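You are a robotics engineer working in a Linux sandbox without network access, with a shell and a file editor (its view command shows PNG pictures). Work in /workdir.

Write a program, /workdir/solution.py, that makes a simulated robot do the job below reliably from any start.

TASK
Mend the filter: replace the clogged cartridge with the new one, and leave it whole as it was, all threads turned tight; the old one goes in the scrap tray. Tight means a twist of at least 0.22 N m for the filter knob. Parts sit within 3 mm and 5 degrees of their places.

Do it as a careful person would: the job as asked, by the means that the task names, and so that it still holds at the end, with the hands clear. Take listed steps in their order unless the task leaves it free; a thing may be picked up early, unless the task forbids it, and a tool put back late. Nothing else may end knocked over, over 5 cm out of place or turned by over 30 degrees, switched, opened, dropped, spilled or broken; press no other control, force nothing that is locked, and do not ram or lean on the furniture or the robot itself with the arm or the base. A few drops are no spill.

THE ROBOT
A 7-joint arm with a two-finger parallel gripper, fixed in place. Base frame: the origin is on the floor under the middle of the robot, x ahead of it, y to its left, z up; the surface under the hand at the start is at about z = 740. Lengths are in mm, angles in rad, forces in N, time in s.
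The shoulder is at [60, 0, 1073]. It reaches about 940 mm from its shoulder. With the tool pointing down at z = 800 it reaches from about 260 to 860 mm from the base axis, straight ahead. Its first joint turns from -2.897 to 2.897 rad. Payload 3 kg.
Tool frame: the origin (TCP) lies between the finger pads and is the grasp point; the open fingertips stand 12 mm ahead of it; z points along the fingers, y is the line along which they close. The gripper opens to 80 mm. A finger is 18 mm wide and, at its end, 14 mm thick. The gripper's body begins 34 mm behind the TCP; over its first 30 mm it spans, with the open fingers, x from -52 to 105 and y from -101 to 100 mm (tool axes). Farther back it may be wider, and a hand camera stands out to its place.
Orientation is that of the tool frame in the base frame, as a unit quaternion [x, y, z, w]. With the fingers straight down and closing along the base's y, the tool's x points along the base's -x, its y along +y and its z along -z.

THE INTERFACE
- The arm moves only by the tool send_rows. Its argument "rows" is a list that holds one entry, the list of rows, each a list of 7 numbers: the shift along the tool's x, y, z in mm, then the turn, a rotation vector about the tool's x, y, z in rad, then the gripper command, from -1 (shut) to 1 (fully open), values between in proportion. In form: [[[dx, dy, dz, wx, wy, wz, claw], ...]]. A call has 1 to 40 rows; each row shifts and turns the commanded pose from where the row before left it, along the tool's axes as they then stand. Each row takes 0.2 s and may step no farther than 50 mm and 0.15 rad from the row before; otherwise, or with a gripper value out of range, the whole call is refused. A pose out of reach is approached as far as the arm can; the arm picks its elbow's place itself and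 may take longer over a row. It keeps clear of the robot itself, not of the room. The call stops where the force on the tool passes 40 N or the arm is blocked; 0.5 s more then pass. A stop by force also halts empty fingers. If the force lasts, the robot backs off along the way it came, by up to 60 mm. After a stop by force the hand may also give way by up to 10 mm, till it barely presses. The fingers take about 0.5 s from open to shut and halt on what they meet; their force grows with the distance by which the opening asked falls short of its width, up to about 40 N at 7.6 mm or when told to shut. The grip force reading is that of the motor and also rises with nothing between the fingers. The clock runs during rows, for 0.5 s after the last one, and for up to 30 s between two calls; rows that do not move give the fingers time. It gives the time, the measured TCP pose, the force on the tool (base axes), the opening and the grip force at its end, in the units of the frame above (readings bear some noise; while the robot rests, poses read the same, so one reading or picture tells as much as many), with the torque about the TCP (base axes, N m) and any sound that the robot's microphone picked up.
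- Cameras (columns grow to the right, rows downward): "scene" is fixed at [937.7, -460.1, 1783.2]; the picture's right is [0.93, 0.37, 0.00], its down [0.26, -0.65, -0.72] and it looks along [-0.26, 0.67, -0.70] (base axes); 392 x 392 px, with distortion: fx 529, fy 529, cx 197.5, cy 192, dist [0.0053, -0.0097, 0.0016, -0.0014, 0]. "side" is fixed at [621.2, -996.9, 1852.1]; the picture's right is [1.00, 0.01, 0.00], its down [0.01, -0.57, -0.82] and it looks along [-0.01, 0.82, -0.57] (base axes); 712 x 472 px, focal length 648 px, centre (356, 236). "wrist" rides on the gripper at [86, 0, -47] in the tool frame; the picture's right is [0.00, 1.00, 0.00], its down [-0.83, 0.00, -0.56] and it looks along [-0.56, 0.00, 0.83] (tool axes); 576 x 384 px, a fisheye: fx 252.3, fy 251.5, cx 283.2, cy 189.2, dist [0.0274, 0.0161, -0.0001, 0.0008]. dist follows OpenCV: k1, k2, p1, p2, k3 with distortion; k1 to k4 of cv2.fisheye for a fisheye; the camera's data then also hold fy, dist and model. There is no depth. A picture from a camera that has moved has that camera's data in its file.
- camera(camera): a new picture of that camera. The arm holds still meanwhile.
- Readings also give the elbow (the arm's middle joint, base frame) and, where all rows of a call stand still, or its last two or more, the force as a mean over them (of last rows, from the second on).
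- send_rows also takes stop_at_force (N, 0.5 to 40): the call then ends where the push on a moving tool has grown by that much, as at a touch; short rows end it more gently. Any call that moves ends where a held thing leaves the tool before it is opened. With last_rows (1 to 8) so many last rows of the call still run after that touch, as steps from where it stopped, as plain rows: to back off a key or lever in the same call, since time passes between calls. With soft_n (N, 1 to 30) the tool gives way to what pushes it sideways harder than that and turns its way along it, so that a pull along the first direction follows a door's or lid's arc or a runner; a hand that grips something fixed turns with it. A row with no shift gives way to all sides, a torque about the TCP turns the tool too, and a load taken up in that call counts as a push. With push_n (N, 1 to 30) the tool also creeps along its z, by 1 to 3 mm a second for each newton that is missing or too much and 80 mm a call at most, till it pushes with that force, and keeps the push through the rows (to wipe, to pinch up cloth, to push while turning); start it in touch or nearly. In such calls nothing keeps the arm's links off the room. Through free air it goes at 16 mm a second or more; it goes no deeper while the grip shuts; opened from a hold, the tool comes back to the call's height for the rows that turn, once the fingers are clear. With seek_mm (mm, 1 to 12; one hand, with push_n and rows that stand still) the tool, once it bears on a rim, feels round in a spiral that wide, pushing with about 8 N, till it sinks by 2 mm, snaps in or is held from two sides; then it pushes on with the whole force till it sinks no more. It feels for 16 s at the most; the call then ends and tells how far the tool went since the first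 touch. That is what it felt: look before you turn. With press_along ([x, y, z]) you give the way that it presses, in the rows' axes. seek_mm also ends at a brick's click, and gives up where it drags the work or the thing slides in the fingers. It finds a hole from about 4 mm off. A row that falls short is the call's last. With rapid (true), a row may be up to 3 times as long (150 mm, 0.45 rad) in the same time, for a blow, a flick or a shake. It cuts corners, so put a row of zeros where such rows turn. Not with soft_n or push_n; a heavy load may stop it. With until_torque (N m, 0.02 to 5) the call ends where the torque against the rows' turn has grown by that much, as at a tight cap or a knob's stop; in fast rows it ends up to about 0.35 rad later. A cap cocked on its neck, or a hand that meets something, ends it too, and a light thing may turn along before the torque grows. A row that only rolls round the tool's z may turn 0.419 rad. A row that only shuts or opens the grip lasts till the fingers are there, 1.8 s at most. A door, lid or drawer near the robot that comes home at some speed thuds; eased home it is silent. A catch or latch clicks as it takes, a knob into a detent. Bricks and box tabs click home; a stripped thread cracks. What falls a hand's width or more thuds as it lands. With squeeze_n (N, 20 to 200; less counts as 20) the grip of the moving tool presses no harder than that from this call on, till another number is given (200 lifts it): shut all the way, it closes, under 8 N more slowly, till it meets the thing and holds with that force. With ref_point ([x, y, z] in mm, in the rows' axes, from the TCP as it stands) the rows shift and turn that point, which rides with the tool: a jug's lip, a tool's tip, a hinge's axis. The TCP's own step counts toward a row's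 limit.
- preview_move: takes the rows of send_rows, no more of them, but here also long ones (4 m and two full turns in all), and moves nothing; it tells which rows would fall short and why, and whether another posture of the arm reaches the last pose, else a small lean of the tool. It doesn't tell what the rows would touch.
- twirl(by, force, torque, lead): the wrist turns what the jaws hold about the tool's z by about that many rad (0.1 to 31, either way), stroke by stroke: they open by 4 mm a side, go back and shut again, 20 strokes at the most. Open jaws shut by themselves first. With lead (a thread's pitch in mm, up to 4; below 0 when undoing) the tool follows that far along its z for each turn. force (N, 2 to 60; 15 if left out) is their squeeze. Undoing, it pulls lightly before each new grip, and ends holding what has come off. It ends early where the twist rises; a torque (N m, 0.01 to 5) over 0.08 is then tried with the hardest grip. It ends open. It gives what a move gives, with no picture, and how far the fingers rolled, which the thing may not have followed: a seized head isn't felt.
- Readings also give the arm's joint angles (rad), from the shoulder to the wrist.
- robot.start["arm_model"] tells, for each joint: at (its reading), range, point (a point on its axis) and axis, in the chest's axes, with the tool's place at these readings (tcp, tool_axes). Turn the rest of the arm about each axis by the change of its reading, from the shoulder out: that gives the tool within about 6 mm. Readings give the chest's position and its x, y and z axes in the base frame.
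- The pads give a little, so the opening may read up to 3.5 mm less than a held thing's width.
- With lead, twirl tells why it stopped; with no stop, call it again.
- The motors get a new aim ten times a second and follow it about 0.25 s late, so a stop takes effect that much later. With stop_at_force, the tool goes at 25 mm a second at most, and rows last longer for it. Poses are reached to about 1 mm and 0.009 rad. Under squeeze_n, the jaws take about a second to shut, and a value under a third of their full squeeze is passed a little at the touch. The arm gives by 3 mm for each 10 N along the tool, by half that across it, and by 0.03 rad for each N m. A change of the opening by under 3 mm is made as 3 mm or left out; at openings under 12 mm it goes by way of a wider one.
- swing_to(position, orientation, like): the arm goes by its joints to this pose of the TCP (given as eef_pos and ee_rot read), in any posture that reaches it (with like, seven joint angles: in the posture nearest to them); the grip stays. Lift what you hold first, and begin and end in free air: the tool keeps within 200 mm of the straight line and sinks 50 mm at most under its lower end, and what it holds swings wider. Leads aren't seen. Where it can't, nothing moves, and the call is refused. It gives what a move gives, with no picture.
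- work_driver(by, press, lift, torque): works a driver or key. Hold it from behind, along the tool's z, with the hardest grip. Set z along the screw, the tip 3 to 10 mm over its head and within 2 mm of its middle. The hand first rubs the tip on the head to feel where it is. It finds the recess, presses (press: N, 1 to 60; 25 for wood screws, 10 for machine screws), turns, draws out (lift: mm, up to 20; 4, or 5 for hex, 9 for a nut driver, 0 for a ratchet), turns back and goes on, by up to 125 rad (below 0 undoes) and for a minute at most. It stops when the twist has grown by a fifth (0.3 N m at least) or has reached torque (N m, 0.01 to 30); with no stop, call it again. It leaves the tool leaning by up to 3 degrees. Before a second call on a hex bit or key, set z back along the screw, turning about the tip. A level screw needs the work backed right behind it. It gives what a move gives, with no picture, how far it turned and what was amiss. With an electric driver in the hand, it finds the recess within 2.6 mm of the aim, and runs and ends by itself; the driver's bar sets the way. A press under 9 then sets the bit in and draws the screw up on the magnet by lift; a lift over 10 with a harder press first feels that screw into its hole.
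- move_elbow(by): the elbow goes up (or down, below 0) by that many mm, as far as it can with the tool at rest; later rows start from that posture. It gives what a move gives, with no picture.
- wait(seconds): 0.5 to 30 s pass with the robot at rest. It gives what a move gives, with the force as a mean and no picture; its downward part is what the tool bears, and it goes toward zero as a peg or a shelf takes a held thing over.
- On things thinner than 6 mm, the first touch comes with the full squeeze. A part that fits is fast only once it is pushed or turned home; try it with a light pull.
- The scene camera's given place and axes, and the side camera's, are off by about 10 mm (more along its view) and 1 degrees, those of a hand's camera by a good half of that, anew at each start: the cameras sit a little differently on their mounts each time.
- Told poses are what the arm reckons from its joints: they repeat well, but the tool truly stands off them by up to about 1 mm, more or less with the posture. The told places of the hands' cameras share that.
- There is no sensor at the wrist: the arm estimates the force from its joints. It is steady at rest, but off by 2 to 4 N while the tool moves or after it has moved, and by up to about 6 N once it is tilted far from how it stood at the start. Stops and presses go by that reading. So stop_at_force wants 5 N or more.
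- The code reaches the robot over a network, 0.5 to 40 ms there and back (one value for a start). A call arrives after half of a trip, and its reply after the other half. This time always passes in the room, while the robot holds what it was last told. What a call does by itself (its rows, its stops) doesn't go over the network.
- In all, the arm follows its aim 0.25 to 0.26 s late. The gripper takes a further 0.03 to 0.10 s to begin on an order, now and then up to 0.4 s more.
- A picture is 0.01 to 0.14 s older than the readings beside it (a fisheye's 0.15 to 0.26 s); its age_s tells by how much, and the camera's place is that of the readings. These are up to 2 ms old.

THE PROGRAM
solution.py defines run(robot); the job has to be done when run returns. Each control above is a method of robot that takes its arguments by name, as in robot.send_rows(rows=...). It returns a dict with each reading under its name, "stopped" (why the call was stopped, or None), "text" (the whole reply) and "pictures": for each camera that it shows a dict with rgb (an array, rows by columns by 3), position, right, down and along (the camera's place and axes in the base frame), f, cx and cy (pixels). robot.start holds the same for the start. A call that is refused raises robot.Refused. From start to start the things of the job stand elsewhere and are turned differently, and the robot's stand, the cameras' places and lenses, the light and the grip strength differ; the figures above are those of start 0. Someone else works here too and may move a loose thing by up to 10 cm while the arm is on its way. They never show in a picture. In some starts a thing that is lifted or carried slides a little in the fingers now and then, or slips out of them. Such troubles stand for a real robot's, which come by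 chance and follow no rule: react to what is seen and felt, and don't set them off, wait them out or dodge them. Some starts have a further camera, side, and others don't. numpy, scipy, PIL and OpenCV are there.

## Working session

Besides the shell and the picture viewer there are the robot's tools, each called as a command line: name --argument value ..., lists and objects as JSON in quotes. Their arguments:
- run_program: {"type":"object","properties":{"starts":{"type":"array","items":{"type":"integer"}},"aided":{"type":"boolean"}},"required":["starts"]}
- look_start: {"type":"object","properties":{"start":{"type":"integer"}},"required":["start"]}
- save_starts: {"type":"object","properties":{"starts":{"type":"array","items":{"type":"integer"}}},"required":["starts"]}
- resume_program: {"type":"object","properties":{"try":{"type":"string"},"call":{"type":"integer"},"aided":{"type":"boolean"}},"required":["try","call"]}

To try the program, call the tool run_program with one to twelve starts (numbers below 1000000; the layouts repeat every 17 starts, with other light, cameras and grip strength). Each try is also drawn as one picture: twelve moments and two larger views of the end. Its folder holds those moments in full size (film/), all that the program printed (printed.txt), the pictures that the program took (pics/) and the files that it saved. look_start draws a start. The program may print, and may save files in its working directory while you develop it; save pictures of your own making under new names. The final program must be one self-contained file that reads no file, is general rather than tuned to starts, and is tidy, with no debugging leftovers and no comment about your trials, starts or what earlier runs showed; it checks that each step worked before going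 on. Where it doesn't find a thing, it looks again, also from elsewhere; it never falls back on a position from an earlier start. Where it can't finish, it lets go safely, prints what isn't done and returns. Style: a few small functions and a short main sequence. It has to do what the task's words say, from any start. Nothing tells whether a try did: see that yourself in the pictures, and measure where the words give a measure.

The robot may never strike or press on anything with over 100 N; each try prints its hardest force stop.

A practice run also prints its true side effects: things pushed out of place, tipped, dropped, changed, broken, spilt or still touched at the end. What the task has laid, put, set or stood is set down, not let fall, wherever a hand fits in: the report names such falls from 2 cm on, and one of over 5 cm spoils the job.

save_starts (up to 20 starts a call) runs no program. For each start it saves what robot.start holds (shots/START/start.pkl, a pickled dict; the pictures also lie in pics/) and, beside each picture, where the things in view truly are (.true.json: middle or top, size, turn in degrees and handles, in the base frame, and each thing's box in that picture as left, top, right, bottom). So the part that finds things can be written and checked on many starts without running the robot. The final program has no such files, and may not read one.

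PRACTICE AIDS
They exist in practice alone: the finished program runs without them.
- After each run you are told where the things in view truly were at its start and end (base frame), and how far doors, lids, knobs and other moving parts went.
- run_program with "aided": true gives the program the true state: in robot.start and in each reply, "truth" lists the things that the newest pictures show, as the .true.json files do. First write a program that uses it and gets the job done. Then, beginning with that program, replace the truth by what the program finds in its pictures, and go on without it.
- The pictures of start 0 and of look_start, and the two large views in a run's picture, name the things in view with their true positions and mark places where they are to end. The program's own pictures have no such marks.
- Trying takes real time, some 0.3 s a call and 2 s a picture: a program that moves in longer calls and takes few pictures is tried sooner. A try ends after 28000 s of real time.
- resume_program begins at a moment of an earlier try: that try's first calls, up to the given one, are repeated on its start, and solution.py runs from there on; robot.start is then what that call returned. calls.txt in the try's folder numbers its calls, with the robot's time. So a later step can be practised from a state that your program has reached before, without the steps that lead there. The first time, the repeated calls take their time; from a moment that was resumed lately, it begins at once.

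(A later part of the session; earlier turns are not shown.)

```bash
cd /workdir/dev; ls; cat p1_head.py p2_vision.py
```

```text
KV.pkl
M.pkl
MM.pkl
arm2.py
base.py
build.sh
cal.py
ed.py
final.py
geo.py
geo2.py
geo3.py
ls.py
m_scene.png
m_sidea.png
m_sideb.png
m_wrista.png
m_wristb.png
mont.py
p1_head.py
p2_vision.py
p3_arm.py
p4_job.py
shim.py
show.py
sum.py
t0.py
t1.py
t2.py
t3.py
t4.py
t5.py
top.py
v.png
vis.py
zoom.py
"""Replace the clogged cartridge of the water filter.

The knob is unscrewed and parked, the housing is parked, the old cartridge goes in the scrap
tray, the new one goes on the rod, and housing and knob go back on. Every part is found afresh
with the wrist camera, which is first calibrated on the filter's lid. Lengths are in mm.
"""
from dataclasses import dataclass

import cv2
import numpy as np
from scipy import ndimage
from scipy.optimize import least_squares
from scipy.spatial.transform import Rotation

UP = np.array([0.0, 0.0, 1.0])
SHOULDER = np.array([60.0, 0.0, 1073.0])
TABLE = 740.0
SEAT = TABLE + 24          # floor of the filter base, under housing and cartridge
RING_TOP = TABLE + 33      # blue ring around that floor
LID_TOP = TABLE + 132      # top of the seated housing
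ROD_TOP = TABLE + 146
TRAY_FLOOR = TABLE + 4
TRAY_RIM = TABLE + 25
TRAVEL = TABLE + 268       # hand height at which a held part clears everything on the table
PITCH = 1.0                # of the knob's thread
THREAD = 6.0               # how far the knob screws down
TIGHT = 0.38               # N m, a safe margin over the 0.22 asked for
SQUEEZE = 35               # N, for carrying
TOUCH = 7                  # N
PLAY = 22                  # by which the fingers open wider than a part
ATTEMPTS = 6
STILL = (0, 0, 0, 0, 0, 0)
EDGE_BIAS = 0.45           # px by which blur moves the outline of a dark part inward


class Trouble(Exception):
    """A step went wrong in a way that another attempt may mend."""


# ---------------------------------------------------------------- geometry

def heading(angle):
    return np.array([np.cos(angle), np.sin(angle), 0.0])


def azimuth(point):
    return np.arctan2(point[1] - SHOULDER[1], point[0] - SHOULDER[0])


def at(point, z):
    return np.array([point[0], point[1], z], float)


def apart(a, b):
    return np.hypot(a[..., 0] - b[..., 0], a[..., 1] - b[..., 1])


def arc(radius, z, first=-165, last=165, count=12):
    angle = np.radians(np.linspace(first, last, count))
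    return np.stack([radius * np.cos(angle), radius * np.sin(angle), np.full(count, z)], -1)


def grid(centre, half, step):
    steps = np.arange(-half, half + step / 2, step)
    x, y = np.meshgrid(steps, steps, indexing="ij")
    return centre + np.stack([x, y, 0 * x], -1)


def ramp(value, low, high):
    return np.clip((value - low) / (high - low), 0, 1)


def lean_of(yaw, tilt):
    """The rotation vector that swings downward fingertips by tilt toward the heading yaw."""
    return tilt * np.cross(heading(yaw), UP)


def tool_axes(yaw, lean):
    """Fingers down and closing across the heading yaw, then turned by the rotation vector lean."""
    return (Rotation.from_rotvec(lean) * Rotation.from_euler("ZY", [yaw, np.pi])).as_matrix()


def lean_toward(direction):
    """The level rotation vector that turns UP into direction."""
    pivot = np.cross(UP, direction)
    return pivot / (np.linalg.norm(pivot) + 1e-9) * np.arctan2(np.linalg.norm(pivot), direction[2])


def lean_axes(pose):
    """Axes of a part whose pose is (x, y, z of its top's middle, lean about x, lean about y)."""
    return Rotation.from_rotvec([pose[3], pose[4], 0.0]).as_matrix()


# ---------------------------------------------------------------- the parts

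@dataclass
class Shape:
    """A round part as cameras see it, measured from the middle of its top."""
    profile: list              # (radius, z) of the coloured rim whose outline is fitted
    marks: list                # (colour, present, points), with x toward the camera
    colour: str = "blue"
    cover: tuple = None        # (radius, low, high) of a cylinder that hides some of the rim
    ripple: float = 0.0        # how far the rim strays from a circle
    least: float = 0.55        # share of the outline that has to be seen


LID_PROFILE = [(27, 0), (29, -2), (29, -8)]
CAP_PROFILE = [(21.7, 0), (22, -0.3), (22, -7.7)]
CAP_MARKS = [("blue", True, np.r_[arc(14.5, 0), arc(19.5, 0)]),
             ("blue", False, arc(27, -2, 60, 300)),
             ("dark", True, arc(4, 0) + [3, 0, 0])]
KNOBBED_MARKS = [("blue", True, arc(25.5, -0.5, -100, 100)),
                 ("blue", False, np.r_[arc(35, -3, 60, 120, 6), arc(35, -3, 240, 300, 6),
                                       arc(33, -12, -50, 50, 6)]),
                 ("blue", False, arc(12, 20))]
RING_PROFILE = [(36, 0), (36, -7.5)]

KNOBBED_LID = Shape(LID_PROFILE, KNOBBED_MARKS, cover=(21, 0, 24))
WHOLE_FILTER = Shape(LID_PROFILE, KNOBBED_MARKS + [
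    ("dark", True, arc(12, 17)),
    ("blue", True, arc(34, RING_TOP - LID_TOP - 2, -50, 50)),
    ("blue", False, arc(49, SEAT - LID_TOP, -80, 80))])
LID = Shape(LID_PROFILE, [("blue", True, np.r_[arc(16, 0), arc(26, 0)]),
                          ("blue", False, np.r_[arc(34, -2, 60, 300), arc(33, -12, -50, 50, 6)])])
OLD_CAP = Shape(CAP_PROFILE, CAP_MARKS + [("brown", True, arc(21, -35, -45, 45))])
NEW_CAP = Shape(CAP_PROFILE, CAP_MARKS + [("brown", False, arc(21, -35, -45, 45)),
                                          ("blue", False, arc(21, -35, -45, 45))])
BARE_RING = Shape(RING_PROFILE, [("blue", True, arc(33.5, 0, -110, 110)),
                                 ("blue", False, arc(43, -8, -110, 110)),
                                 ("blue", False, arc(18, -9, -35, 35))])
FILLED_RING = Shape(RING_PROFILE, [("blue", True, arc(33.5, 0, -80, 80)),
                                   ("blue", False, arc(43, -8, -90, 90)),
                                   ("blue", False, arc(22, 14, -45, 45))], cover=(24, 0, 92))
KNOB = Shape([(17.6, -3), (17.6, -14.5)],
             [("dark", True, np.r_[arc(8, 0), arc(15, -3)]),
              ("blue", False, arc(12, 0)),
              ("dark", False, np.r_[arc(25, -3, 60, 300), arc(26, -16, -60, 60, 6)])],
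             colour="dark", ripple=1.8, least=0.8)
SPOUT = np.array([(47, 78), (58, 94), (72, 100), (86, 94), (96, 80), (99, 68)], float)  # radius, z


@dataclass(eq=False)
class Part:
    """A part to be handled, and where its top was last seen."""
    name: str
    shape: Shape
    width: float
    height: float
    depth: float               # of the grasp point under its top
    home: float                # height of its top when it is set on the filter
    top: np.ndarray = None


@dataclass
class Pose:
    """A pose of the hand; see tool_axes and lean_of."""
    pos: np.ndarray
    yaw: float
    tilt: float = 0.0

    @property
    def lean(self):
        return lean_of(self.yaw, self.tilt)

    @property
    def axes(self):
        return tool_axes(self.yaw, self.lean)

    def at(self, z):
        return Pose(at(self.pos, z), self.yaw, self.tilt)


@dataclass
class Hold:
    """A part in the hand: its top in tool axes, and the hand's tilt at which it is upright."""
    part: Part
    offset: np.ndarray
    tilt: float


# ---------------------------------------------------------------- seeing

class View:
    """One picture with its camera's geometry and its colour maps."""

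    def __init__(self, picture, mount=np.zeros(6)):
        self.focal = np.array([picture["f"], picture.get("fy", picture["f"])])
        self.centre = np.array([picture["cx"], picture["cy"]])
        self.dist = np.array(picture.get("dist", np.zeros(5)), float)
        self.fisheye = picture.get("model") == "fisheye"
        axes = np.array([picture["right"], picture["down"], picture["along"]], float).T
        self.told = np.array(picture["position"], float), Rotation.from_matrix(axes).as_matrix()
        self.remount(mount)
        raw = np.asarray(picture["rgb"], np.float32)
        self.rgb = cv2.GaussianBlur(raw, (0, 0), 0.7)
        red, green, blue = np.moveaxis(self.rgb, -1, 0)
        value = self.rgb.max(-1)
        rows, columns = value.shape
        bright = np.percentile(value[: rows * 2 // 3, columns // 5: -columns // 5], 60)
        self.contrast = {"blue": raw[..., 2] - raw[..., 0],
                         "dark": -60 * np.log(np.clip(raw.mean(-1) / bright, 0.12, 0.55))}
        self.colour = {"blue": ramp((blue - red) / (blue + red + 20), 0.04, 0.17),
                       "dark": ramp(value / bright, 0.62, 0.42),
                       "brown": ramp((red - green) / (red + green + 8), 0.11, 0.2),
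                       "red": ramp((red - green) / (red + green + 20), 0.27, 0.35)
                       * ramp(blue / (green + 1), 0.45, 0.6)}
        self.finger_row = self.centre[1] + 0.27 * self.focal[1] if self.fisheye else rows

    def remount(self, mount):
        """Correct the told camera pose by a shift and a turn in the camera's own axes."""
        self.pos = self.told[0] + self.told[1] @ mount[:3]
        self.axes = self.told[1] @ Rotation.from_rotvec(mount[3:]).as_matrix()

    def project(self, points):
        x, y, z = np.moveaxis((points - self.pos) @ self.axes, -1, 0)
        k = self.dist
        if self.fisheye:
            radius = np.hypot(x, y) + 1e-9
            angle = np.arctan2(radius, z)
            q = angle ** 2
            gain = angle * (1 + q * (k[0] + q * (k[1] + q * (k[2] + q * k[3])))) / radius
            u, v = x * gain, y * gain
        else:
            x, y = np.clip(np.array([x, y]) / np.maximum(z, 1e-3), -1.5, 1.5)
            q = x * x + y * y
            gain = 1 + q * (k[0] + q * (k[1] + q * k[4]))
            u = x * gain + 2 * k[2] * x * y + k[3] * (q + 2 * x * x)
            v = y * gain + 2 * k[3] * x * y + k[2] * (q + 2 * y * y)
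        return np.stack([u, v], -1) * self.focal + self.centre

    def read(self, image, points, outside=0.0):
        return sample(image, self.project(points), outside)


def sample(image, pixels, outside):
    return ndimage.map_coordinates(image, [pixels[..., 1], pixels[..., 0]], order=1, cval=outside)


def mark_scores(view, shape, tops):
    """How well the picture's colours agree with the shape standing at each of these places."""
    toward = view.pos - tops
    turn = np.exp(1j * np.arctan2(toward[:, 1], toward[:, 0]))[:, None]
    scores = np.ones(len(tops))
    for colour, present, points in shape.marks:
        flat = turn * (points[:, 0] + 1j * points[:, 1])
        spots = tops[:, None] + np.stack([flat.real, flat.imag, 0 * flat.real + points[:, 2]], -1)
        share = view.read(view.colour[colour], spots).mean(1)
        scores *= share if present else 1 - share
    return scores


def spot(view, shape, centre, half, least=0.25):
    """Rough places of the shape's top in the level square around centre, as (score, place)."""
    tops = grid(centre, half, 2.0 if half < 300 else 4.0).reshape(-1, 3)
    size = int(2 * shape.profile[-1][0] * view.focal[0] / max(view.pos[2] - centre[2], 40)) + 3
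    nearby = cv2.dilate(view.colour[shape.colour], np.ones((size, size), np.uint8))
    tops = tops[view.read(nearby, tops) > 0.6]
    if shape.colour == "dark":     # the finger pads are dark too
        tops = tops[view.project(tops)[:, 1] < view.finger_row - size / 4]
    scores = mark_scores(view, shape, tops)
    found = []
    while len(found) < 4 and len(scores) and scores.max() > least:
        best = tops[scores.argmax()]
        found.append((scores.max(), best))
        scores[apart(tops, best) < 25] = 0
    return found


def outline(profile, eye, count=72):
    """The points of a turned profile that form its outline as seen from eye."""
    angle = np.arange(count) * 2 * np.pi / count
    corners = np.array([(0, profile[0][1]), *profile, (0, profile[-1][1])], float)
    radius, z = corners[:-1, :1], corners[:-1, 1:]
    out, rise = np.diff(corners, axis=0).T[:, :, None]
    across = eye[0] * np.cos(angle) + eye[1] * np.sin(angle)
    facing = out * (eye[2] - z) - rise * (across - radius) > 0
    corner, turn = np.nonzero(facing[:-1] != facing[1:])
    radius, z = corners[corner + 1].T
    return np.stack([radius * np.cos(angle[turn]), radius * np.sin(angle[turn]), z], -1)


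def behind(points, eye, radius, low, high):
    """Which points a cylinder on the z axis hides from eye."""
    heights = np.linspace(low, high, 12)[:, None]
    along = np.clip((heights - points[:, 2]) / (eye[2] - points[:, 2]), 0, 1)
    passes = points + along[..., None] * (eye - points)
    return ((apart(passes, UP) < radius) & (along > 0)).any(0)


def trace(view, shape, pose, reach):
    """Edges within reach px of the shape's outline: its points, the edges, their normals, and
    the number of points that were tried."""
    axes = lean_axes(pose)
    eye = (view.pos - pose[:3]) @ axes
    points = outline(shape.profile, eye)
    if shape.cover:
        points = points[~behind(points, eye, *shape.cover)]
    pixels = view.project(points @ axes.T + pose[:3])
    along = view.project((points + np.cross(UP, points) / 200) @ axes.T + pose[:3]) - pixels
    along /= np.linalg.norm(along, axis=1, keepdims=True) + 1e-9
    middle = view.project(pose[:3] + axes[:, 2] * np.mean(shape.profile, 0)[1])
    normals = along[:, ::-1] * [1, -1]
    normals *= np.sign(((pixels - middle) * normals).sum(1, keepdims=True))
    offsets = np.arange(-reach - 3, reach + 3.1, 0.25)
    lines = pixels[:, None] + offsets[:, None] * normals[:, None]
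    values = np.mean([sample(view.contrast[shape.colour], lines + side * along[:, None], np.nan)
                      for side in (-1.5, 0, 1.5)], 0)
    drop = -4 * ndimage.gaussian_filter1d(np.nan_to_num(values), 4, order=1)[:, 12:-12]
    peak = drop.argmax(1).clip(1, drop.shape[1] - 2)
    before, best, after = (drop[np.arange(len(peak)), peak + k] for k in (-1, 0, 1))
    good = np.isfinite(values).all(1) & (best > 3.5) & (best >= np.maximum(before, after))
    shift = offsets[12 + peak] + (before - after) / np.minimum(before - 2 * best + after, -1e-6) / 8
    edges = pixels + (shift + EDGE_BIAS)[:, None] * normals
    return points[good], edges[good], normals[good], len(points)


def misfit(view, pose, traced):
    points, edges, normals, _ = traced
    return ((view.project(points @ lean_axes(pose).T + pose[:3]) - edges) * normals).sum(1)


def fit(view, shape, pose, slack):
    """Refine a pose on the picture's edges; slack is how far each of its numbers may be off.
    Gives the pose and the share of the outline that then lies on an edge."""
    pose, slack = np.r_[pose, 0, 0][:5], np.array(slack, float)
    ripple = shape.ripple * view.focal[0] / np.linalg.norm(view.pos - pose[:3])
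    moves = np.zeros(5)
    for reach in (7, 4, 2.5):
        traced = trace(view, shape, pose + moves * slack, reach + ripple)
        moves = least_squares(
            lambda m: np.r_[misfit(view, pose + m * slack, traced), 0.5 * m], moves,
            loss="soft_l1" if reach > 5 else "cauchy", f_scale=reach / 5 + 2 * ripple).x
    pose = pose + moves * slack
    return pose, (np.abs(misfit(view, pose, traced)) < 1 + ripple).sum() / max(traced[3], 12)


def measure(view, shape, centre, half):
    """The middle of the shape's top near centre and at its height, or None."""
    for _, rough in spot(view, shape, centre, half, least=0.55):
        pose, share = fit(view, shape, rough, (5, 5, 0 if shape.ripple else 1, 0, 0))
        if share >= shape.least and abs(pose[2] - centre[2]) < 0.06 * (view.pos[2] - centre[2]):
            return fit(view, shape, at(pose, centre[2]), (5, 5, 0, 0, 0))[0][:3]
    return None


def calibrate(views, lids):
    """The wrist camera's true mount and the lid's place, from its rough places in the views."""
    pixels = [view.project(lid) for view, lid in zip(views, lids)]

    def solve(errors, start, scale):
        def total(x):
            for view in views:
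                view.remount(x[:6])
            return np.concatenate([*errors(np.r_[x[6:], LID_TOP, 0, 0]), x[:3] / 15, x[3:6] / 0.03])
        x = least_squares(total, start, loss="soft_l1", f_scale=scale, x_scale="jac").x
        total(x)
        return x

    x = solve(lambda pose: [view.project(pose[:3]) - pixel for view, pixel in zip(views, pixels)],
              np.r_[np.zeros(6), np.median(lids, 0)[:2]], 1.0)
    for reach in (7, 4, 3, 2.5):
        traces = [trace(view, KNOBBED_LID, np.r_[x[6:], LID_TOP, 0, 0], reach) for view in views]
        x = solve(lambda pose: [misfit(v, pose, t) for v, t in zip(views, traces)], x, reach / 10)
    pose = np.r_[x[6:], LID_TOP, 0, 0]
    near = sum((np.abs(misfit(v, pose, t)) < 1.3).sum() for v, t in zip(views, traces))
    return x[:6], pose[:3], near / sum(t[3] for t in traces)


def spout_heading(views, axis):
    """The direction from the filter's axis in which all views show the edges of the spout."""
    headings = np.array([heading(angle) for angle in np.radians(np.arange(0, 360, 2))])
    points = at(axis, TABLE) + headings[:, None] * SPOUT[:, :1] + UP * SPOUT[:, 1:]
    edges = 0
    for view in views:
        slope = ndimage.gaussian_gradient_magnitude(np.log(view.rgb.sum(-1) + 10), 1.0)
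        edges += np.log(view.read(cv2.GaussianBlur(slope, (0, 0), 1.0), points, 0.01) + 0.005)
    return headings[edges.mean(1).argmax()]


def spot_tray(view, centre, half):
    """The middle of the red tray in the square around centre, or None."""
    cells = grid(at(centre, TRAY_RIM - 3), half, 3.0)
    red = (view.read(view.colour["red"], cells) > 0.5).astype(np.uint8)
    red = cv2.morphologyEx(red, cv2.MORPH_OPEN, np.ones((2, 2), np.uint8))
    best, least = None, np.inf
    for contour in cv2.findContours(red, cv2.RETR_EXTERNAL, cv2.CHAIN_APPROX_SIMPLE)[0]:
        (column, row), sides, _ = cv2.minAreaRect(contour)
        off = np.abs(3.0 * np.sort(sides) - [112, 142]).max()
        if off < min(least, 28) and cv2.contourArea(contour) > 0.5 * np.prod(sides):
            best, least = cells[0, 0] + [3.0 * row, 3.0 * column, 0], off
    return best


class TableMap:
    """The bare table around the filter and the line where the boards behind it begin."""
    STEP = 4.0

    def __init__(self, view, axis):
        self.cells = grid(at(axis, TABLE), 440, self.STEP)
        rgb = np.stack([view.read(view.rgb[..., k], self.cells) for k in range(3)], -1)
        rgb = cv2.GaussianBlur(rgb, (0, 0), 0.8)
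        total = rgb.sum(-1) + 1
        tint = rgb / total[..., None]
        around = (np.abs(apart(self.cells, axis) - 130) < 50) & (total > 60)
        usual = np.median(tint[around], 0)
        rough = ndimage.gaussian_gradient_magnitude(np.log(total), 0.8) / self.STEP
        bare = (np.abs(tint - usual).sum(-1) < 0.035) & (rough < 0.016) & (total > 60)
        bare = ndimage.binary_opening(ndimage.binary_closing(bare), iterations=2)
        labels, _ = ndimage.label(bare)
        sizes = np.bincount(labels[around], minlength=2)
        sizes[0] = 0
        bare = np.isin(labels, np.nonzero(sizes > 0.1 * sizes.max())[0])
        self.room = ndimage.distance_transform_edt(bare) * self.STEP
        offsets = self.cells[bare] - at(axis, TABLE)
        normals = [heading(a) for a in azimuth(axis) + np.radians(np.arange(-80, 81))]
        depths = np.arange(60, 340, self.STEP)
        counts = np.array([np.histogram(offsets @ normal, depths)[0] for normal in normals], float)
        drops = -ndimage.gaussian_filter1d(counts, 1.5, axis=1, order=1, mode="nearest")
        turn, depth = np.unravel_index(drops.argmax(), drops.shape)
        self.behind = normals[turn]
        self.wall = axis @ self.behind + depths[depth]
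```

```bash
cd /workdir/dev; cat p3_arm.py
```

```text
# ---------------------------------------------------------------- moving

class Arm:
    """Moves the hand, keeps its latest readings, and notices when a held part is lost."""

    def __init__(self, robot):
        self.robot = robot
        self.claw = 1.0
        self.hold = None
        self.mount = np.zeros(6)
        self.read(robot.start)

    def read(self, reply):
        self.pos = np.array(reply["eef_pos"], float)
        self.axes = Rotation.from_quat(reply["ee_rot"]).as_matrix()
        self.gap, self.stopped = reply["finger_gap"], reply["stopped"] or ""
        self.push, self.twist = reply["wrist_force"][2], reply["wrist_torque"][2]
        self.lean = lean_toward(-self.axes[:, 2])
        left = Rotation.from_rotvec(-self.lean).apply(self.axes[:, 1])
        yaw = np.arctan2(-left[0], left[1])
        wound = azimuth(self.pos) - reply["joint angles"][6]
        self.yaw = yaw + 2 * np.pi * np.round((wound - yaw) / (2 * np.pi))
        self.tilt = self.lean @ lean_of(yaw, 1)
        if self.hold and (self.gap < self.hold.part.width - 9 or "left the tool" in self.stopped):
            part = self.hold.part
            part.top, self.hold = at(self.held_top(), part.top[2]), None
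            raise Trouble(f"the {part.name} slipped out of the fingers")

    def pose(self):
        return Pose(self.pos, self.yaw, self.tilt)

    def held_top(self):
        return self.pos + self.axes @ self.hold.offset

    def send(self, rows, **options):
        for first in range(0, len(rows), 40):
            batch = [[*map(float, row), self.claw] for row in rows[first:first + 40]]
            self.read(self.robot.send_rows(rows=[batch], **options))
            if self.stopped:
                break

    def turn_to(self, pose):
        return np.hypot(pose.yaw - self.yaw, np.linalg.norm(pose.lean - self.lean))

    def rows_to(self, pose, step):
        shift, yaw, lean = pose.pos - self.pos, pose.yaw - self.yaw, pose.lean - self.lean
        count = int(np.ceil(max(np.linalg.norm(shift) / step, self.turn_to(pose) / 0.1, 1)))
        rows, axes = [], self.axes
        for share in np.arange(1, count + 1) / count:
            after = tool_axes(self.yaw + share * yaw, self.lean + share * lean)
            rows.append([*(shift @ axes / count), *Rotation.from_matrix(axes.T @ after).as_rotvec()])
            axes = after
        return rows

    def move(self, pose, step=30, within=3.0):
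        """Go straight to a pose in free air."""
        for _ in range(3):
            self.send(self.rows_to(pose, step) + [STILL] * 3)
            error = np.linalg.norm(pose.pos - self.pos) + 60 * self.turn_to(pose)
            if error < within or self.stopped:
                break
        if error > 8:
            raise Trouble(f"the arm fell short of a pose ({self.stopped or 'out of reach'})")

    def rise(self, z=TRAVEL):
        if self.pos[2] < z - 3:
            self.move(self.pose().at(z), step=15 if self.hold else 30, within=6)

    def travel(self, pose):
        """Go to a pose by way of the height that clears everything, and feel the way down."""
        if apart(self.pos, pose.pos) > 6 or self.turn_to(pose) > 0.1:
            self.rise()
            if pose.pos[2] < TRAVEL:
                self.move(pose.at(TRAVEL), within=6)
        if pose.pos[2] < self.pos[2] - 10 and self.lower(pose, pose.pos[2], step=5):
            raise Trouble("the hand met something on its way down")
        self.move(pose)

    def lower(self, pose, lowest, expected=None, step=3):
        """Go down under pose to the height lowest or to a touch, and tell whether it touched.
        A touch that comes higher than expected only counts once it repeats."""
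        before = np.inf
        for _ in range(5):
            self.send(self.rows_to(pose.at(lowest), step), stop_at_force=TOUCH)
            if not self.stopped:
                return False
            if before - self.pos[2] < 1 or expected and self.pos[2] < expected + 2:
                break
            before = self.pos[2]
        return True

    def feel_in(self):
        """Feel round for the rod under a held part that bears on it; tells whether it went on."""
        self.send([STILL] * 4, push_n=8, seek_mm=5, press_along=(-UP @ self.axes).tolist())
        return "it sank" in self.stopped

    def open(self, gap):
        self.hold, self.claw = None, min(gap / 40 - 1, 1.0)
        self.send([STILL] * 2)

    def shut(self, squeeze):
        self.claw = -1.0
        self.send([STILL] * 2, squeeze_n=squeeze)

    def twirl(self, **options):
        self.read(self.robot.twirl(force=30, **options))

    def look(self, camera="wrist"):
        picture = self.robot.camera(camera=camera)["pictures"][camera]
        return View(picture, self.mount if camera == "wrist" else np.zeros(6))


def hand_points(gap):
    """Points on the fingers, the gripper's body and the wrist, in tool axes."""
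    fingers = [(x, side * (gap / 2 + out), z) for x in (-9, 9) for side in (-1, 1)
               for out, z in ((0, 12), (14, 12), (22, -8), (34, -26))]
    body = [(x, y, z) for x in np.linspace(-52, 105, 9) for y in np.linspace(-101, 101, 11)
            for z in (-34, -64)]
    return np.r_[fingers, body, arc(70, -130), arc(100, -207)]


def reach_margin(pos, axes):
    """How far the wrist is inside the arm's reach."""
    wrist = pos - 207 * axes[:, 2] - SHOULDER
    along = wrist @ axes[:, 2]
    across = np.linalg.norm(wrist - along * axes[:, 2])
    return min(710 - np.hypot(across - 88, along), np.hypot(*wrist[:2]) - 240)


class Bench:
    """What is known of the work place."""

    def __init__(self, arm):
        self.arm = arm
        self.knob = Part("knob", KNOB, 37, 22, 6, ROD_TOP + 14)
        self.housing = Part("housing", LID, 58, 108, 8, LID_TOP)
        self.old = Part("clogged cartridge", OLD_CAP, 44, 98, 6, SEAT + 98)
        self.new = Part("new cartridge", NEW_CAP, 44, 98, 6, SEAT + 98)
        self.stack = [self.old, self.housing, self.knob]
        self.axis = self.spout = self.table = self.tray = None
        self.random, self.variety = np.random.default_rng(0), 0.0

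    def filter_looks(self):
        """The shape by which the filter is known as it now is, and that shape's height."""
        return [(BARE_RING, RING_TOP), (FILLED_RING, RING_TOP), (LID, LID_TOP),
                (KNOBBED_LID, LID_TOP)][len(self.stack)]

    def loose_parts(self):
        return [part for part in (self.knob, self.housing, self.old, self.new)
                if part.top is not None and part not in self.stack]

    def obstacles(self, handled, top):
        """Upright cylinders (x, y, top, radius) around all that the hand must not meet."""
        posts = [(*at(self.axis, RING_TOP), 62)]
        posts += [(*at(self.axis + r * self.spout, TABLE + z + 7), 9) for r, z in SPOUT]
        if apart(top, self.axis) > 12:
            posts += [(*at(self.axis, ROD_TOP), 4)]
            posts += [(*at(self.axis, part.home), part.width / 2) for part in self.stack]
        posts += [(*part.top, part.width / 2) for part in self.loose_parts() if part is not handled]
        return np.array(posts)

    def plan(self, part, top, offset, tilts):
        """The most comfortable pose of the hand that has the tool's point offset at top.
        Only where nothing else fits may the hand overhang the foot of a board that leans away."""
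        posts, hand = self.obstacles(part, top), hand_points(part.width + PLAY)
        best, least = None, np.inf
        for turn in np.radians(np.arange(-100, 196, 10)):
            for tilt in tilts:
                pose = Pose(top, azimuth(top) + turn, tilt)
                axes = pose.axes
                pose.pos = top - axes @ offset
                points = pose.pos + hand @ axes.T
                gaps = np.maximum(apart(points[:, None], posts) - posts[:, 3],
                                  points[:, 2:] - posts[:, 2])
                before, above = self.table.wall - points @ self.table.behind, points[:, 2] - TABLE
                room = min(gaps.min(), (before + 0.5 * above).min(), above.min() + 5,
                           *(reach_margin(pos, axes) + 10 for pos in (pose.pos, at(pose.pos, TRAVEL))))
                cost = (max(18 - room, 0) / 8 + np.clip(10 - before.min(), 0, 30) / 10
                        + abs(tilt) * (3 if tilt > 0 else 2) + abs(turn) / 8
                        + self.random.random() * self.variety)
                if room > 5 and cost < least:
                    best, least = pose, cost
        if best is None:
            raise Trouble(f"there is no room for the hand with the {part.name}")
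        return best

    def viewpoint(self, point, z):
        """An upright pose at height z from which the wrist camera sees point."""
        pos = at(point, z)
        pos -= heading(azimuth(pos)) * (apart(pos, SHOULDER) - np.clip(apart(pos, SHOULDER), 330, 775))
        if self.table:
            pos -= self.table.behind * max(pos @ self.table.behind - self.table.wall + 130, 0)
        return Pose(pos, azimuth(point))

    def free_spot(self, part):
        """A place on the bare table, well away from everything, to stand a part on."""
        cells, room = self.table.cells, self.table.room
        room = np.minimum(room, np.minimum(apart(cells, self.axis) - 62, apart(cells, self.tray) - 90))
        for other in self.loose_parts():
            if other is not part:
                room = np.minimum(room, apart(cells, other.top) - other.width / 2)
        room = np.minimum(room, self.table.wall - cells @ self.table.behind - 60)
        room[np.abs(apart(cells, SHOULDER) - 540) > 200] = 0
        worth = np.minimum(room, 125) - apart(cells, self.axis) / 10
        return cells.reshape(-1, 3)[worth.argmax()]
```

```bash
cd /workdir/dev; cat p4_job.py; cat shim.py; cat build.sh; cat ed.py; cat sum.py
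```

```text
# ---------------------------------------------------------------- finding

def fixed_views(arm):
    return [arm.look(camera) for camera in ("scene", "side") if camera in arm.robot.start["pictures"]]


def filter_guesses(arm):
    """Places where the filter may be: first from the fixed cameras, then all round the robot."""
    found = [guess for view in fixed_views(arm)
             for guess in spot(view, WHOLE_FILTER, at(SHOULDER, LID_TOP), 950)]
    yield from (place for _, place in sorted(found, key=lambda guess: -guess[0])[:3])
    for angle in azimuth(arm.pos) + np.array([0, -0.5, -1, -1.5, 0.5, 1]):
        yield at(SHOULDER + 680 * heading(angle), LID_TOP)


def overview(bench, place):
    """A picture of the table around place, from high up."""
    bench.arm.travel(bench.viewpoint(place - 170 * heading(azimuth(place)), TABLE + 390))
    return bench.arm.look()


def calibrate_on_lid(bench, lid):
    """Look at the lid from several poses to learn where the wrist camera truly is."""
    arm, yaw = bench.arm, azimuth(lid)
    views, lids = [], []
    for back, left, height, turn in ((0, 0, 128, 0), (0, 0, 48, 0), (60, 0, 58, 0), (20, 60, 68, 0),
                                     (20, -60, 68, 0), (0, 0, 68, -1.4), (0, 0, 68, 1.6),
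                                     (0, 0, 68, 3.1)):
        pos = at(lid, LID_TOP + height) - back * heading(yaw) + left * heading(yaw + np.pi / 2)
        (arm.move if views else arm.travel)(Pose(pos, yaw + turn))
        views.append(arm.look())
        found = spot(views[-1], KNOBBED_LID, lid, 130, least=0.4)
        if not found or views[1:] and apart(found[0][1], lid) > 30:
            raise Trouble("the filter's lid is not where it was seen")
        lids.append(found[0][1])
        lid = lids[0]
    mount, axis, share = calibrate(views, lids)
    if share < 0.8:
        raise Trouble("the views of the lid do not agree")
    arm.mount, bench.axis, bench.spout = mount, axis, spout_heading(views, axis)


def survey(bench):
    """Find the filter, calibrate the wrist camera, and map the table with tray and cartridge."""
    bench.arm.open(80)
    for guess in filter_guesses(bench.arm):
        view = overview(bench, guess)
        found = spot(view, WHOLE_FILTER, guess, 290, least=0.35)
        if found:
            break
    else:
        raise Trouble("the filter is not to be seen")
    bench.table = TableMap(view, found[0][1])
    calibrate_on_lid(bench, found[0][1])
    view = overview(bench, bench.axis)
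    bench.table = TableMap(view, bench.axis)
    bench.tray = search(bench, "scrap tray", bench.axis, lambda v: spot_tray(v, bench.axis, 520), view)
    top = at(bench.axis, TABLE + bench.new.height)
    bench.new.top = search(bench, bench.new.name, top, lambda v: measure(v, NEW_CAP, top, 380), view)


def search(bench, name, centre, find, view=None):
    """What find gives for the view at hand, or else for views from over and around centre."""
    found = view and find(view)
    offsets = [0 * UP] + [170 * heading(azimuth(centre) + a) for a in (np.pi, 1.7, -1.7, 2.4, -2.4)]
    for offset in offsets:
        if found is not None:
            break
        bench.arm.travel(bench.viewpoint(centre + offset, TRAVEL + (40 if offset.any() else 0)))
        found = find(bench.arm.look())
    if found is None:
        raise Trouble(f"the {name} is not to be seen")
    return found


def find_filter(bench, view=None):
    shape, z = bench.filter_looks()
    bench.axis = search(bench, "filter", bench.axis,
                        lambda v: measure(v, shape, at(bench.axis, z), 130), view)
    for part in bench.stack:
        part.top = at(bench.axis, part.home)


def find_part(bench, part, view=None):
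    """Note where the part's top now is."""
    def find(view):
        top = measure(view, part.shape, at(part.top, TABLE + part.height), 200)
        if top is None:
            top = measure(view, part.shape, at(bench.axis, part.home), 130 if part in bench.stack else 12)
        return top

    if part in bench.stack and (part is not bench.old):
        find_filter(bench, view)
    else:
        part.top = search(bench, part.name, part.top, find, view)


def check_hold(arm, view):
    """See how the held part sits in the fingers, since it may have slid."""
    hold = arm.hold
    if hold.part.shape is KNOB:
        return
    best, most = None, 0
    for slide, swing in [(0, 0)] + [(s, w) for s in (0, 4, 8) for w in (-0.15, 0, 0.15)]:
        lean = lean_of(arm.yaw, arm.tilt - hold.tilt + swing)
        pose, share = fit(view, hold.part.shape, np.r_[arm.held_top() - slide * UP, lean[:2]],
                          (2, 2, 2, 0.05, 0.05))
        if share > most + 0.05:
            best, most = pose, share
        if most > 0.75:
            break
    if most < 0.5:
        raise Trouble(f"the {hold.part.name} sits badly in the fingers")
    hold.offset = (best[:3] - arm.pos) @ arm.axes * [1, 0, 1]
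    hold.tilt = arm.tilt - best[3:] @ lean_of(arm.yaw, 1)[:2]


# ---------------------------------------------------------------- handling

def approach(bench, part, tilts):
    """Bring the open fingers round a part, looking once more from just above it."""
    arm = bench.arm
    arm.open(part.width + PLAY)
    find_part(bench, part)
    for _ in range(4):
        aim = part.top
        pose = bench.plan(part, aim - part.depth * UP, 0 * UP, tilts)
        arm.travel(pose.at(aim[2] + 50))
        find_part(bench, part, arm.look())
        if np.linalg.norm(part.top - aim) < 8 and arm.pos[2] < aim[2] + 55:
            break
    else:
        raise Trouble(f"the {part.name} does not stay in view")
    pose.pos = part.top - part.depth * UP
    arm.move(pose.at(aim[2] + 28), within=1.0)
    if arm.lower(pose, pose.pos[2]):
        raise Trouble(f"the fingers met something beside the {part.name}")


def grasp(bench, part):
    arm = bench.arm
    arm.shut(SQUEEZE)
    if not part.width - 5 < arm.gap < part.width + 3:
        raise Trouble(f"the fingers missed the {part.name}")
    arm.hold = Hold(part, (part.top - arm.pos) @ arm.axes * [1, 0, 1], arm.tilt)
    if part in bench.stack:
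        bench.stack.remove(part)
    arm.rise()


def pick(bench, part):
    approach(bench, part, np.radians(np.arange(-50, 51, 5)))
    grasp(bench, part)


def carry(bench, top):
    """Take the held part over top and see how it is held; gives the picture from there."""
    arm = bench.arm
    arm.travel(bench.plan(arm.hold.part, top, arm.hold.offset, [arm.hold.tilt]).at(TRAVEL))
    view = arm.look()
    check_hold(arm, view)
    return view


def upright_over(arm, top):
    """The pose at the present yaw that has the held part upright with its top at top."""
    pose = Pose(top, arm.yaw, arm.hold.tilt)
    pose.pos = top - pose.axes @ arm.hold.offset
    return pose


def release(arm):
    part = arm.hold.part
    part.top = at(arm.held_top(), part.top[2])
    arm.open(part.width + PLAY)
    arm.move(arm.pose().at(arm.pos[2] + 45), step=15, within=6)


def stand(bench, floor):
    """Set the held part down on floor, over which it hangs, and let go."""
    arm, part = bench.arm, bench.arm.hold.part
    pose = upright_over(arm, floor + part.height * UP)
    arm.travel(pose.at(pose.pos[2] + 20))
    if not arm.lower(pose, pose.pos[2] - 8, pose.pos[2]) or arm.pos[2] > pose.pos[2] + 12:
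        raise Trouble(f"the {part.name} did not come to rest where it should")
    part.top = floor + part.height * UP
    release(arm)


def park(bench):
    part = bench.arm.hold.part
    floor = bench.free_spot(part)
    carry(bench, floor + part.height * UP)
    stand(bench, floor)


def put_on_rod(bench):
    """Lower the held part over the rod as far as it goes by its weight, and let go."""
    arm, part = bench.arm, bench.arm.hold.part
    for _ in range(4):
        aim = bench.axis
        view = carry(bench, at(aim, part.home))
        if part is bench.knob:
            arm.move(arm.pose().at(LID_TOP + 65))
            view = arm.look()
        find_filter(bench, view)
        if apart(bench.axis, aim) < 8 and apart(arm.held_top(), aim) < 15:
            break
    else:
        raise Trouble("the filter does not stay in view")
    pose = upright_over(arm, at(bench.axis, part.home))
    arm.move(pose.at(pose.pos[2] + ROD_TOP + part.height + 10 - part.home), step=15, within=0.8)
    for _ in range(3):
        arm.lower(pose, pose.pos[2] - 6, pose.pos[2])
        if arm.held_top()[2] > part.home + 3:
            check_hold(arm, arm.look())
        if arm.held_top()[2] < part.home + 3:
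            break
        if arm.feel_in() and part is bench.knob and arm.held_top()[2] < part.home + 10:
            break
        pose.pos = at(arm.pos, pose.pos[2])
    else:
        raise Trouble(f"the {part.name} does not go down on the rod")
    part.top = at(bench.axis, part.home)
    bench.stack.append(part)
    release(arm)


def check_on_filter(bench, part):
    arm = bench.arm
    arm.travel(bench.viewpoint(bench.axis, LID_TOP + 65))
    view = arm.look()
    find_filter(bench, view)
    top = measure(view, part.shape, part.top, 20)
    if top is None or apart(top, bench.axis) > 3:
        bench.stack.remove(part)
        raise Trouble(f"the {part.name} does not sit in its place")


# ---------------------------------------------------------------- the job

def take_knob_off(bench):
    arm, knob = bench.arm, bench.knob
    if knob not in bench.stack:
        return
    knob.home = LID_TOP + knob.height
    approach(bench, knob, [0.0])
    for _ in range(4):
        arm.twirl(by=-25, lead=-PITCH)
        if "come off" in arm.stopped:
            break
    else:
        raise Trouble("the knob does not come off")
    knob.top, knob.home = arm.pos + knob.depth * UP, LID_TOP + knob.height + THREAD
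    grasp(bench, knob)
    park(bench)


def take_housing_off(bench):
    pick(bench, bench.housing)
    park(bench)


def scrap_old_cartridge(bench):
    pick(bench, bench.old)
    for _ in range(4):
        aim = bench.tray
        view = carry(bench, at(aim, TRAY_FLOOR + bench.old.height))
        bench.tray = search(bench, "scrap tray", aim, lambda v: spot_tray(v, aim, 300), view)
        if apart(bench.arm.held_top(), bench.tray) < 15:
            return stand(bench, at(bench.tray, TRAY_FLOOR))
    raise Trouble("the scrap tray does not stay in view")


def fit_new_cartridge(bench):
    pick(bench, bench.new)
    put_on_rod(bench)
    check_on_filter(bench, bench.new)


def put_housing_on(bench):
    pick(bench, bench.housing)
    put_on_rod(bench)
    check_on_filter(bench, bench.housing)


def put_knob_on(bench):
    pick(bench, bench.knob)
    put_on_rod(bench)


def screw_knob_down(bench):
    arm = bench.arm
    approach(bench, bench.knob, [0.0])
    for _ in range(4):
        arm.twirl(by=14, lead=PITCH, torque=0.15)
        if arm.stopped:
            break
    else:
        raise Trouble("the knob does not take the thread")
    bench.knob.home = LID_TOP + bench.knob.height


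def tighten_knob(bench):
    """Turn the knob tight, bearing down on it so that the loose filter does not turn along."""
    arm = bench.arm
    approach(bench, bench.knob, [0.0])
    start, twists = arm.pose(), [0.0]
    for _ in range(16):
        if arm.yaw < start.yaw - 1.0:
            arm.move(start, within=1)
        arm.shut(200)
        arm.send([(0, 0, 2, 0, 0, 0)] * 5 + [(0, 0, 0, 0, 0, 0.025)] * 4 + [STILL] * 2)
        held = arm.twist
        arm.send([(0, 0, -5, 0, 0, 0)] * 2)
        arm.open(bench.knob.width + PLAY)
        twists.append(held - arm.twist)
        if np.mean(twists[-2:]) > TIGHT:
            return arm.rise()
    raise Trouble("the knob does not get tight")


def free_hand(bench):
    """Put down whatever is held and take the open hand up out of the way."""
    arm = bench.arm
    if arm.hold:
        arm.rise()
        park(bench)
    arm.open(max(arm.gap, 60))
    arm.rise()


def persist(bench, step):
    """Do a step, afresh after each trouble; tells whether it got done."""
    for attempt in range(ATTEMPTS):
        try:
            bench.variety = max(attempt - 1, 0)
            if attempt:
                free_hand(bench)
            step(bench)
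            return True
        except (Trouble, bench.arm.robot.Refused) as trouble:
            print(f"{step.__name__.replace('_', ' ')}: {trouble}")
    return False


def run(robot):
    bench = Bench(Arm(robot))
    steps = [survey, take_knob_off, take_housing_off, scrap_old_cartridge, fit_new_cartridge,
             put_housing_on, put_knob_on, screw_knob_down, tighten_knob]
    while steps and persist(bench, steps[0]):
        steps.pop(0)
    persist(bench, free_hand)
    if steps:
        print("Not done:", ", ".join(step.__name__.replace("_", " ") for step in steps))
    else:
        print("The filter has its new cartridge and is closed tight; the old one is in the tray.")


# ======== development shim ========
import pickle as _pk, traceback as _tb, time as _time, builtins as _bi
_log=open('log.txt','w')
def _w(*a):
    _bi.print(*a,file=_log); _log.flush()
def print(*a):
    _bi.print(*a); _w('PRINT',*a)
np.set_printoptions(precision=2,suppress=True,linewidth=200)
_SH={'filter knob':'K','clear filter housing':'H','clogged cartridge':'O','cartridge':'N','scrap tray':'T'}
class _Proxy:
    def __init__(s,r): s.r=r; s.start=r.start; s.Refused=r.Refused; s.n=0; s.last=r.start
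    def __getattr__(s,name):
        f=getattr(s.r,name)
        def g(**kw):
            s.n+=1
            try: r=f(**kw)
            except s.Refused as e: _w('REFUSED',name,e); raise
            o={k:v for k,v in kw.items() if k!='rows'}
            if 'rows' in kw: R=np.array(kw['rows'][0]); o=f"{len(R)}r {R[:,:3].sum(0).round(1)} c{R[-1,6]:.2f} {o or ''}"
            if name=='preview_move': _w('  #%d preview'%s.n,r['text']); return r
            extra=[l for l in r['text'].split('\n') if not l.startswith(('mean force','t:','eef_pos','ee_rot','wrist_','finger_','joint','elbow','chest','truth')) and l.strip() and name!='camera' and (r['stopped'] or '~~')[:20] not in l]
            if name=='camera': _w('  #%d'%s.n,'camera',kw['camera'])
            else: s.last=r; _w('  #%d'%s.n,name[:4],o,'t%.1f'%r['t'],r['eef_pos'],'F',r['wrist_force'],'Tz',r['wrist_torque'][2],'gap',r['finger_gap'],'STOP '+r['stopped'].replace('the force on the tool changed by as much as was asked','touch').split('; the commanded')[0][:150] if r['stopped'] else '',' | '.join(extra)[:300])
            if name=='camera':
                pic=r['pictures'][kw['camera']]
                _pk.dump(dict(pic=pic,truth=r.get('truth'),p=np.array(s.last['eef_pos']),R=Rotation.from_quat(s.last['ee_rot']).as_matrix(),gap=s.last['finger_gap'],mount=_B[0].arm.mount if _B else np.zeros(6)),open('c%03d.pkl'%s.n,'wb'))
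                if r.get('truth'): _w('     TRUE',' '.join('%s%s y%s t%s'%(_SH[t['name']],t['centre'],t.get('yaw'),t.get('tilt')) for t in r['truth'] if t['name'] in _SH and 'centre' in t))
            return r
        return g
_B=[]
def _dump():
    b=_B[0]; parts={k:getattr(b,k) for k in ('knob','housing','old','new')}; name=lambda p:[k for k,v in parts.items() if v is p][0]; h=b.arm.hold
    _pk.dump(dict(parts={k:{a:x for a,x in p.__dict__.items() if a!='shape'} for k,p in parts.items()},stack=[name(p) for p in b.stack],axis=b.axis,spout=b.spout,tray=b.tray,
        table=b.table and b.table.__dict__,mount=b.arm.mount,claw=b.arm.claw,hold=h and (name(h.part),h.offset,h.tilt)),open('state%03d.st'%b.arm.robot.n,'wb'))
def _restore(robot,f):
    d=_pk.load(open(f,'rb')); b=Bench(Arm(_Proxy(robot)))
    for k,p in d['parts'].items(): getattr(b,k).__dict__.update(p)
    b.stack=[getattr(b,k) for k in d['stack']]; b.axis,b.spout,b.tray=d['axis'],d['spout'],d['tray']
    b.table=TableMap.__new__(TableMap); b.table.__dict__.update(d['table']); b.arm.mount=d['mount']; b.arm.claw=d['claw']
    if d['hold']: b.arm.hold=Hold(getattr(b,d['hold'][0]),*d['hold'][1:])
    return b
def _short(x):
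    if isinstance(x,(Part,)): return x.name
    if isinstance(x,Shape): return [k for k,v in globals().items() if v is x][0]
    if isinstance(x,(Bench,Arm,View,list)) or callable(x): return '.'
    if isinstance(x,np.ndarray) and x.size>8: return '[..]'
    if isinstance(x,Pose): return 'Pose(%s yaw-az %.0f tilt %.0f)'%(x.pos.round(1),np.degrees(x.yaw-azimuth(x.pos)),np.degrees(x.tilt))
    if isinstance(x,tuple): return '('+','.join(_short(y) for y in x)+')'
    return str(x)
def _wrap(f,enter=False,after=None):
    import functools
    @functools.wraps(f)
    def g(*a,**k):
        if enter: _w('>>',f.__name__,*[_short(x) for x in a]); _dump()
        r=f(*a,**k)
        if not enter: _w('   =',f.__name__,*[_short(x) for x in a],'->',_short(r),after(*a) if after else '')
        return r
    return g
for _n in 'survey take_knob_off take_housing_off scrap_old_cartridge fit_new_cartridge put_housing_on put_knob_on screw_knob_down tighten_knob free_hand park put_on_rod stand grasp stand_up check_on_filter inspect'.split():
    if _n in globals(): globals()[_n]=_wrap(globals()[_n],True)
for _n in 'measure calibrate spot_tray spout_heading measure_fallen'.split():
    if _n in globals(): globals()[_n]=_wrap(globals()[_n])
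check_hold=_wrap(check_hold,after=lambda arm,*a:'offset %s tilt %.1f'%(arm.hold.offset,np.degrees(arm.hold.tilt)))
Bench.plan=_wrap(Bench.plan); Bench.free_spot=_wrap(Bench.free_spot)
_init=Bench.__init__
def _i(s,arm): _init(s,arm); _B.append(s)
Bench.__init__=_i
_run=run
def run(robot):
    t=_time.time()
    try: _run(_Proxy(robot))
    except Exception: _w(_tb.format_exc()); raise
    finally: _w('real %.0f s, cpu %.0f'%(_time.time()-t,_time.process_time()))
#!/bin/bash
cd /workdir/dev
cat p1_head.py p2_vision.py p3_arm.py p4_job.py > final.py
if [ "$1" = final ]; then cp final.py ../solution.py; else cat final.py shim.py $2 > ../solution.py; fi
python -c "compile(open('/workdir/solution.py').read(),'s','exec')"; wc -l final.py
H='/workdir/dev/p1_head.py'; V='/workdir/dev/p2_vision.py'; A='/workdir/dev/p3_arm.py'; J='/workdir/dev/p4_job.py'; S='/workdir/dev/shim.py'
def sub(f,a,b):
    p=open(f).read(); assert p.count(a)==1,(f,a,p.count(a)); open(f,'w').write(p.replace(a,b))
def between(f,a,b,new):
    p=open(f).read(); assert p.count(a)==1,(f,a,p.count(a)); i=p.index(a); j=p.index(b,i+1) if b else len(p); open(f,'w').write(p[:i]+new+p[j:])
import sys,glob,re
for d in sorted(sum([glob.glob('/workdir/runs/%s*'%a) for a in sys.argv[1:]],[]),key=lambda d:(d.split('/')[-1][:3],int(d.split('start')[1].split('_')[0]))):
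    L=open(d+'/log.txt').read().split('\n'); o=[]; step=''; tw=[]; prev=None
    for i,l in enumerate(L):
        if l.startswith('>>') and l.endswith(' .') and not re.search('park|put_on_rod|free_hand',l): step=l.split()[1]
        if 'left the tool' in l or ('STOP' in l and not re.search('touch|come off|twist at|it sank',l)): o.append('   '+l.strip()[:220])
        if 'seek_mm' in l: o.append('   seek %s %s'%(step,l[l.index('STOP'):][:170] if 'STOP' in l else l))
        if l.startswith('PRINT') and 'closed tight' not in l: o.append('  '+l)
        m=re.search(r'check_hold.*offset \[(.*)\] tilt (\S+)',l)
        if m: o.append('H %s:%s/%s'%(step[:9],','.join('%.1f'%float(x) for x in m.group(1).split()[::2]),m.group(2)))
        if 'Traceback' in l or 'REFUSED' in l: o.append(l)
        if step=='tighten_knob' and ' send ' in l:
            tz=float(re.search(r'Tz (\S+)',l).group(1))
            if re.search(r' 1\dr .*c-1',l): prev=tz
            elif prev is not None and 'c0.' in l: tw.append(round(prev-tz,2)); prev=None
    print(d.split('/')[-1],L[-2],'twists',tw)
    print('   '+' '.join(x[2:] for x in o if x[0]=='H'))
    for x in o:
        if x[0]!='H': print(x)
```

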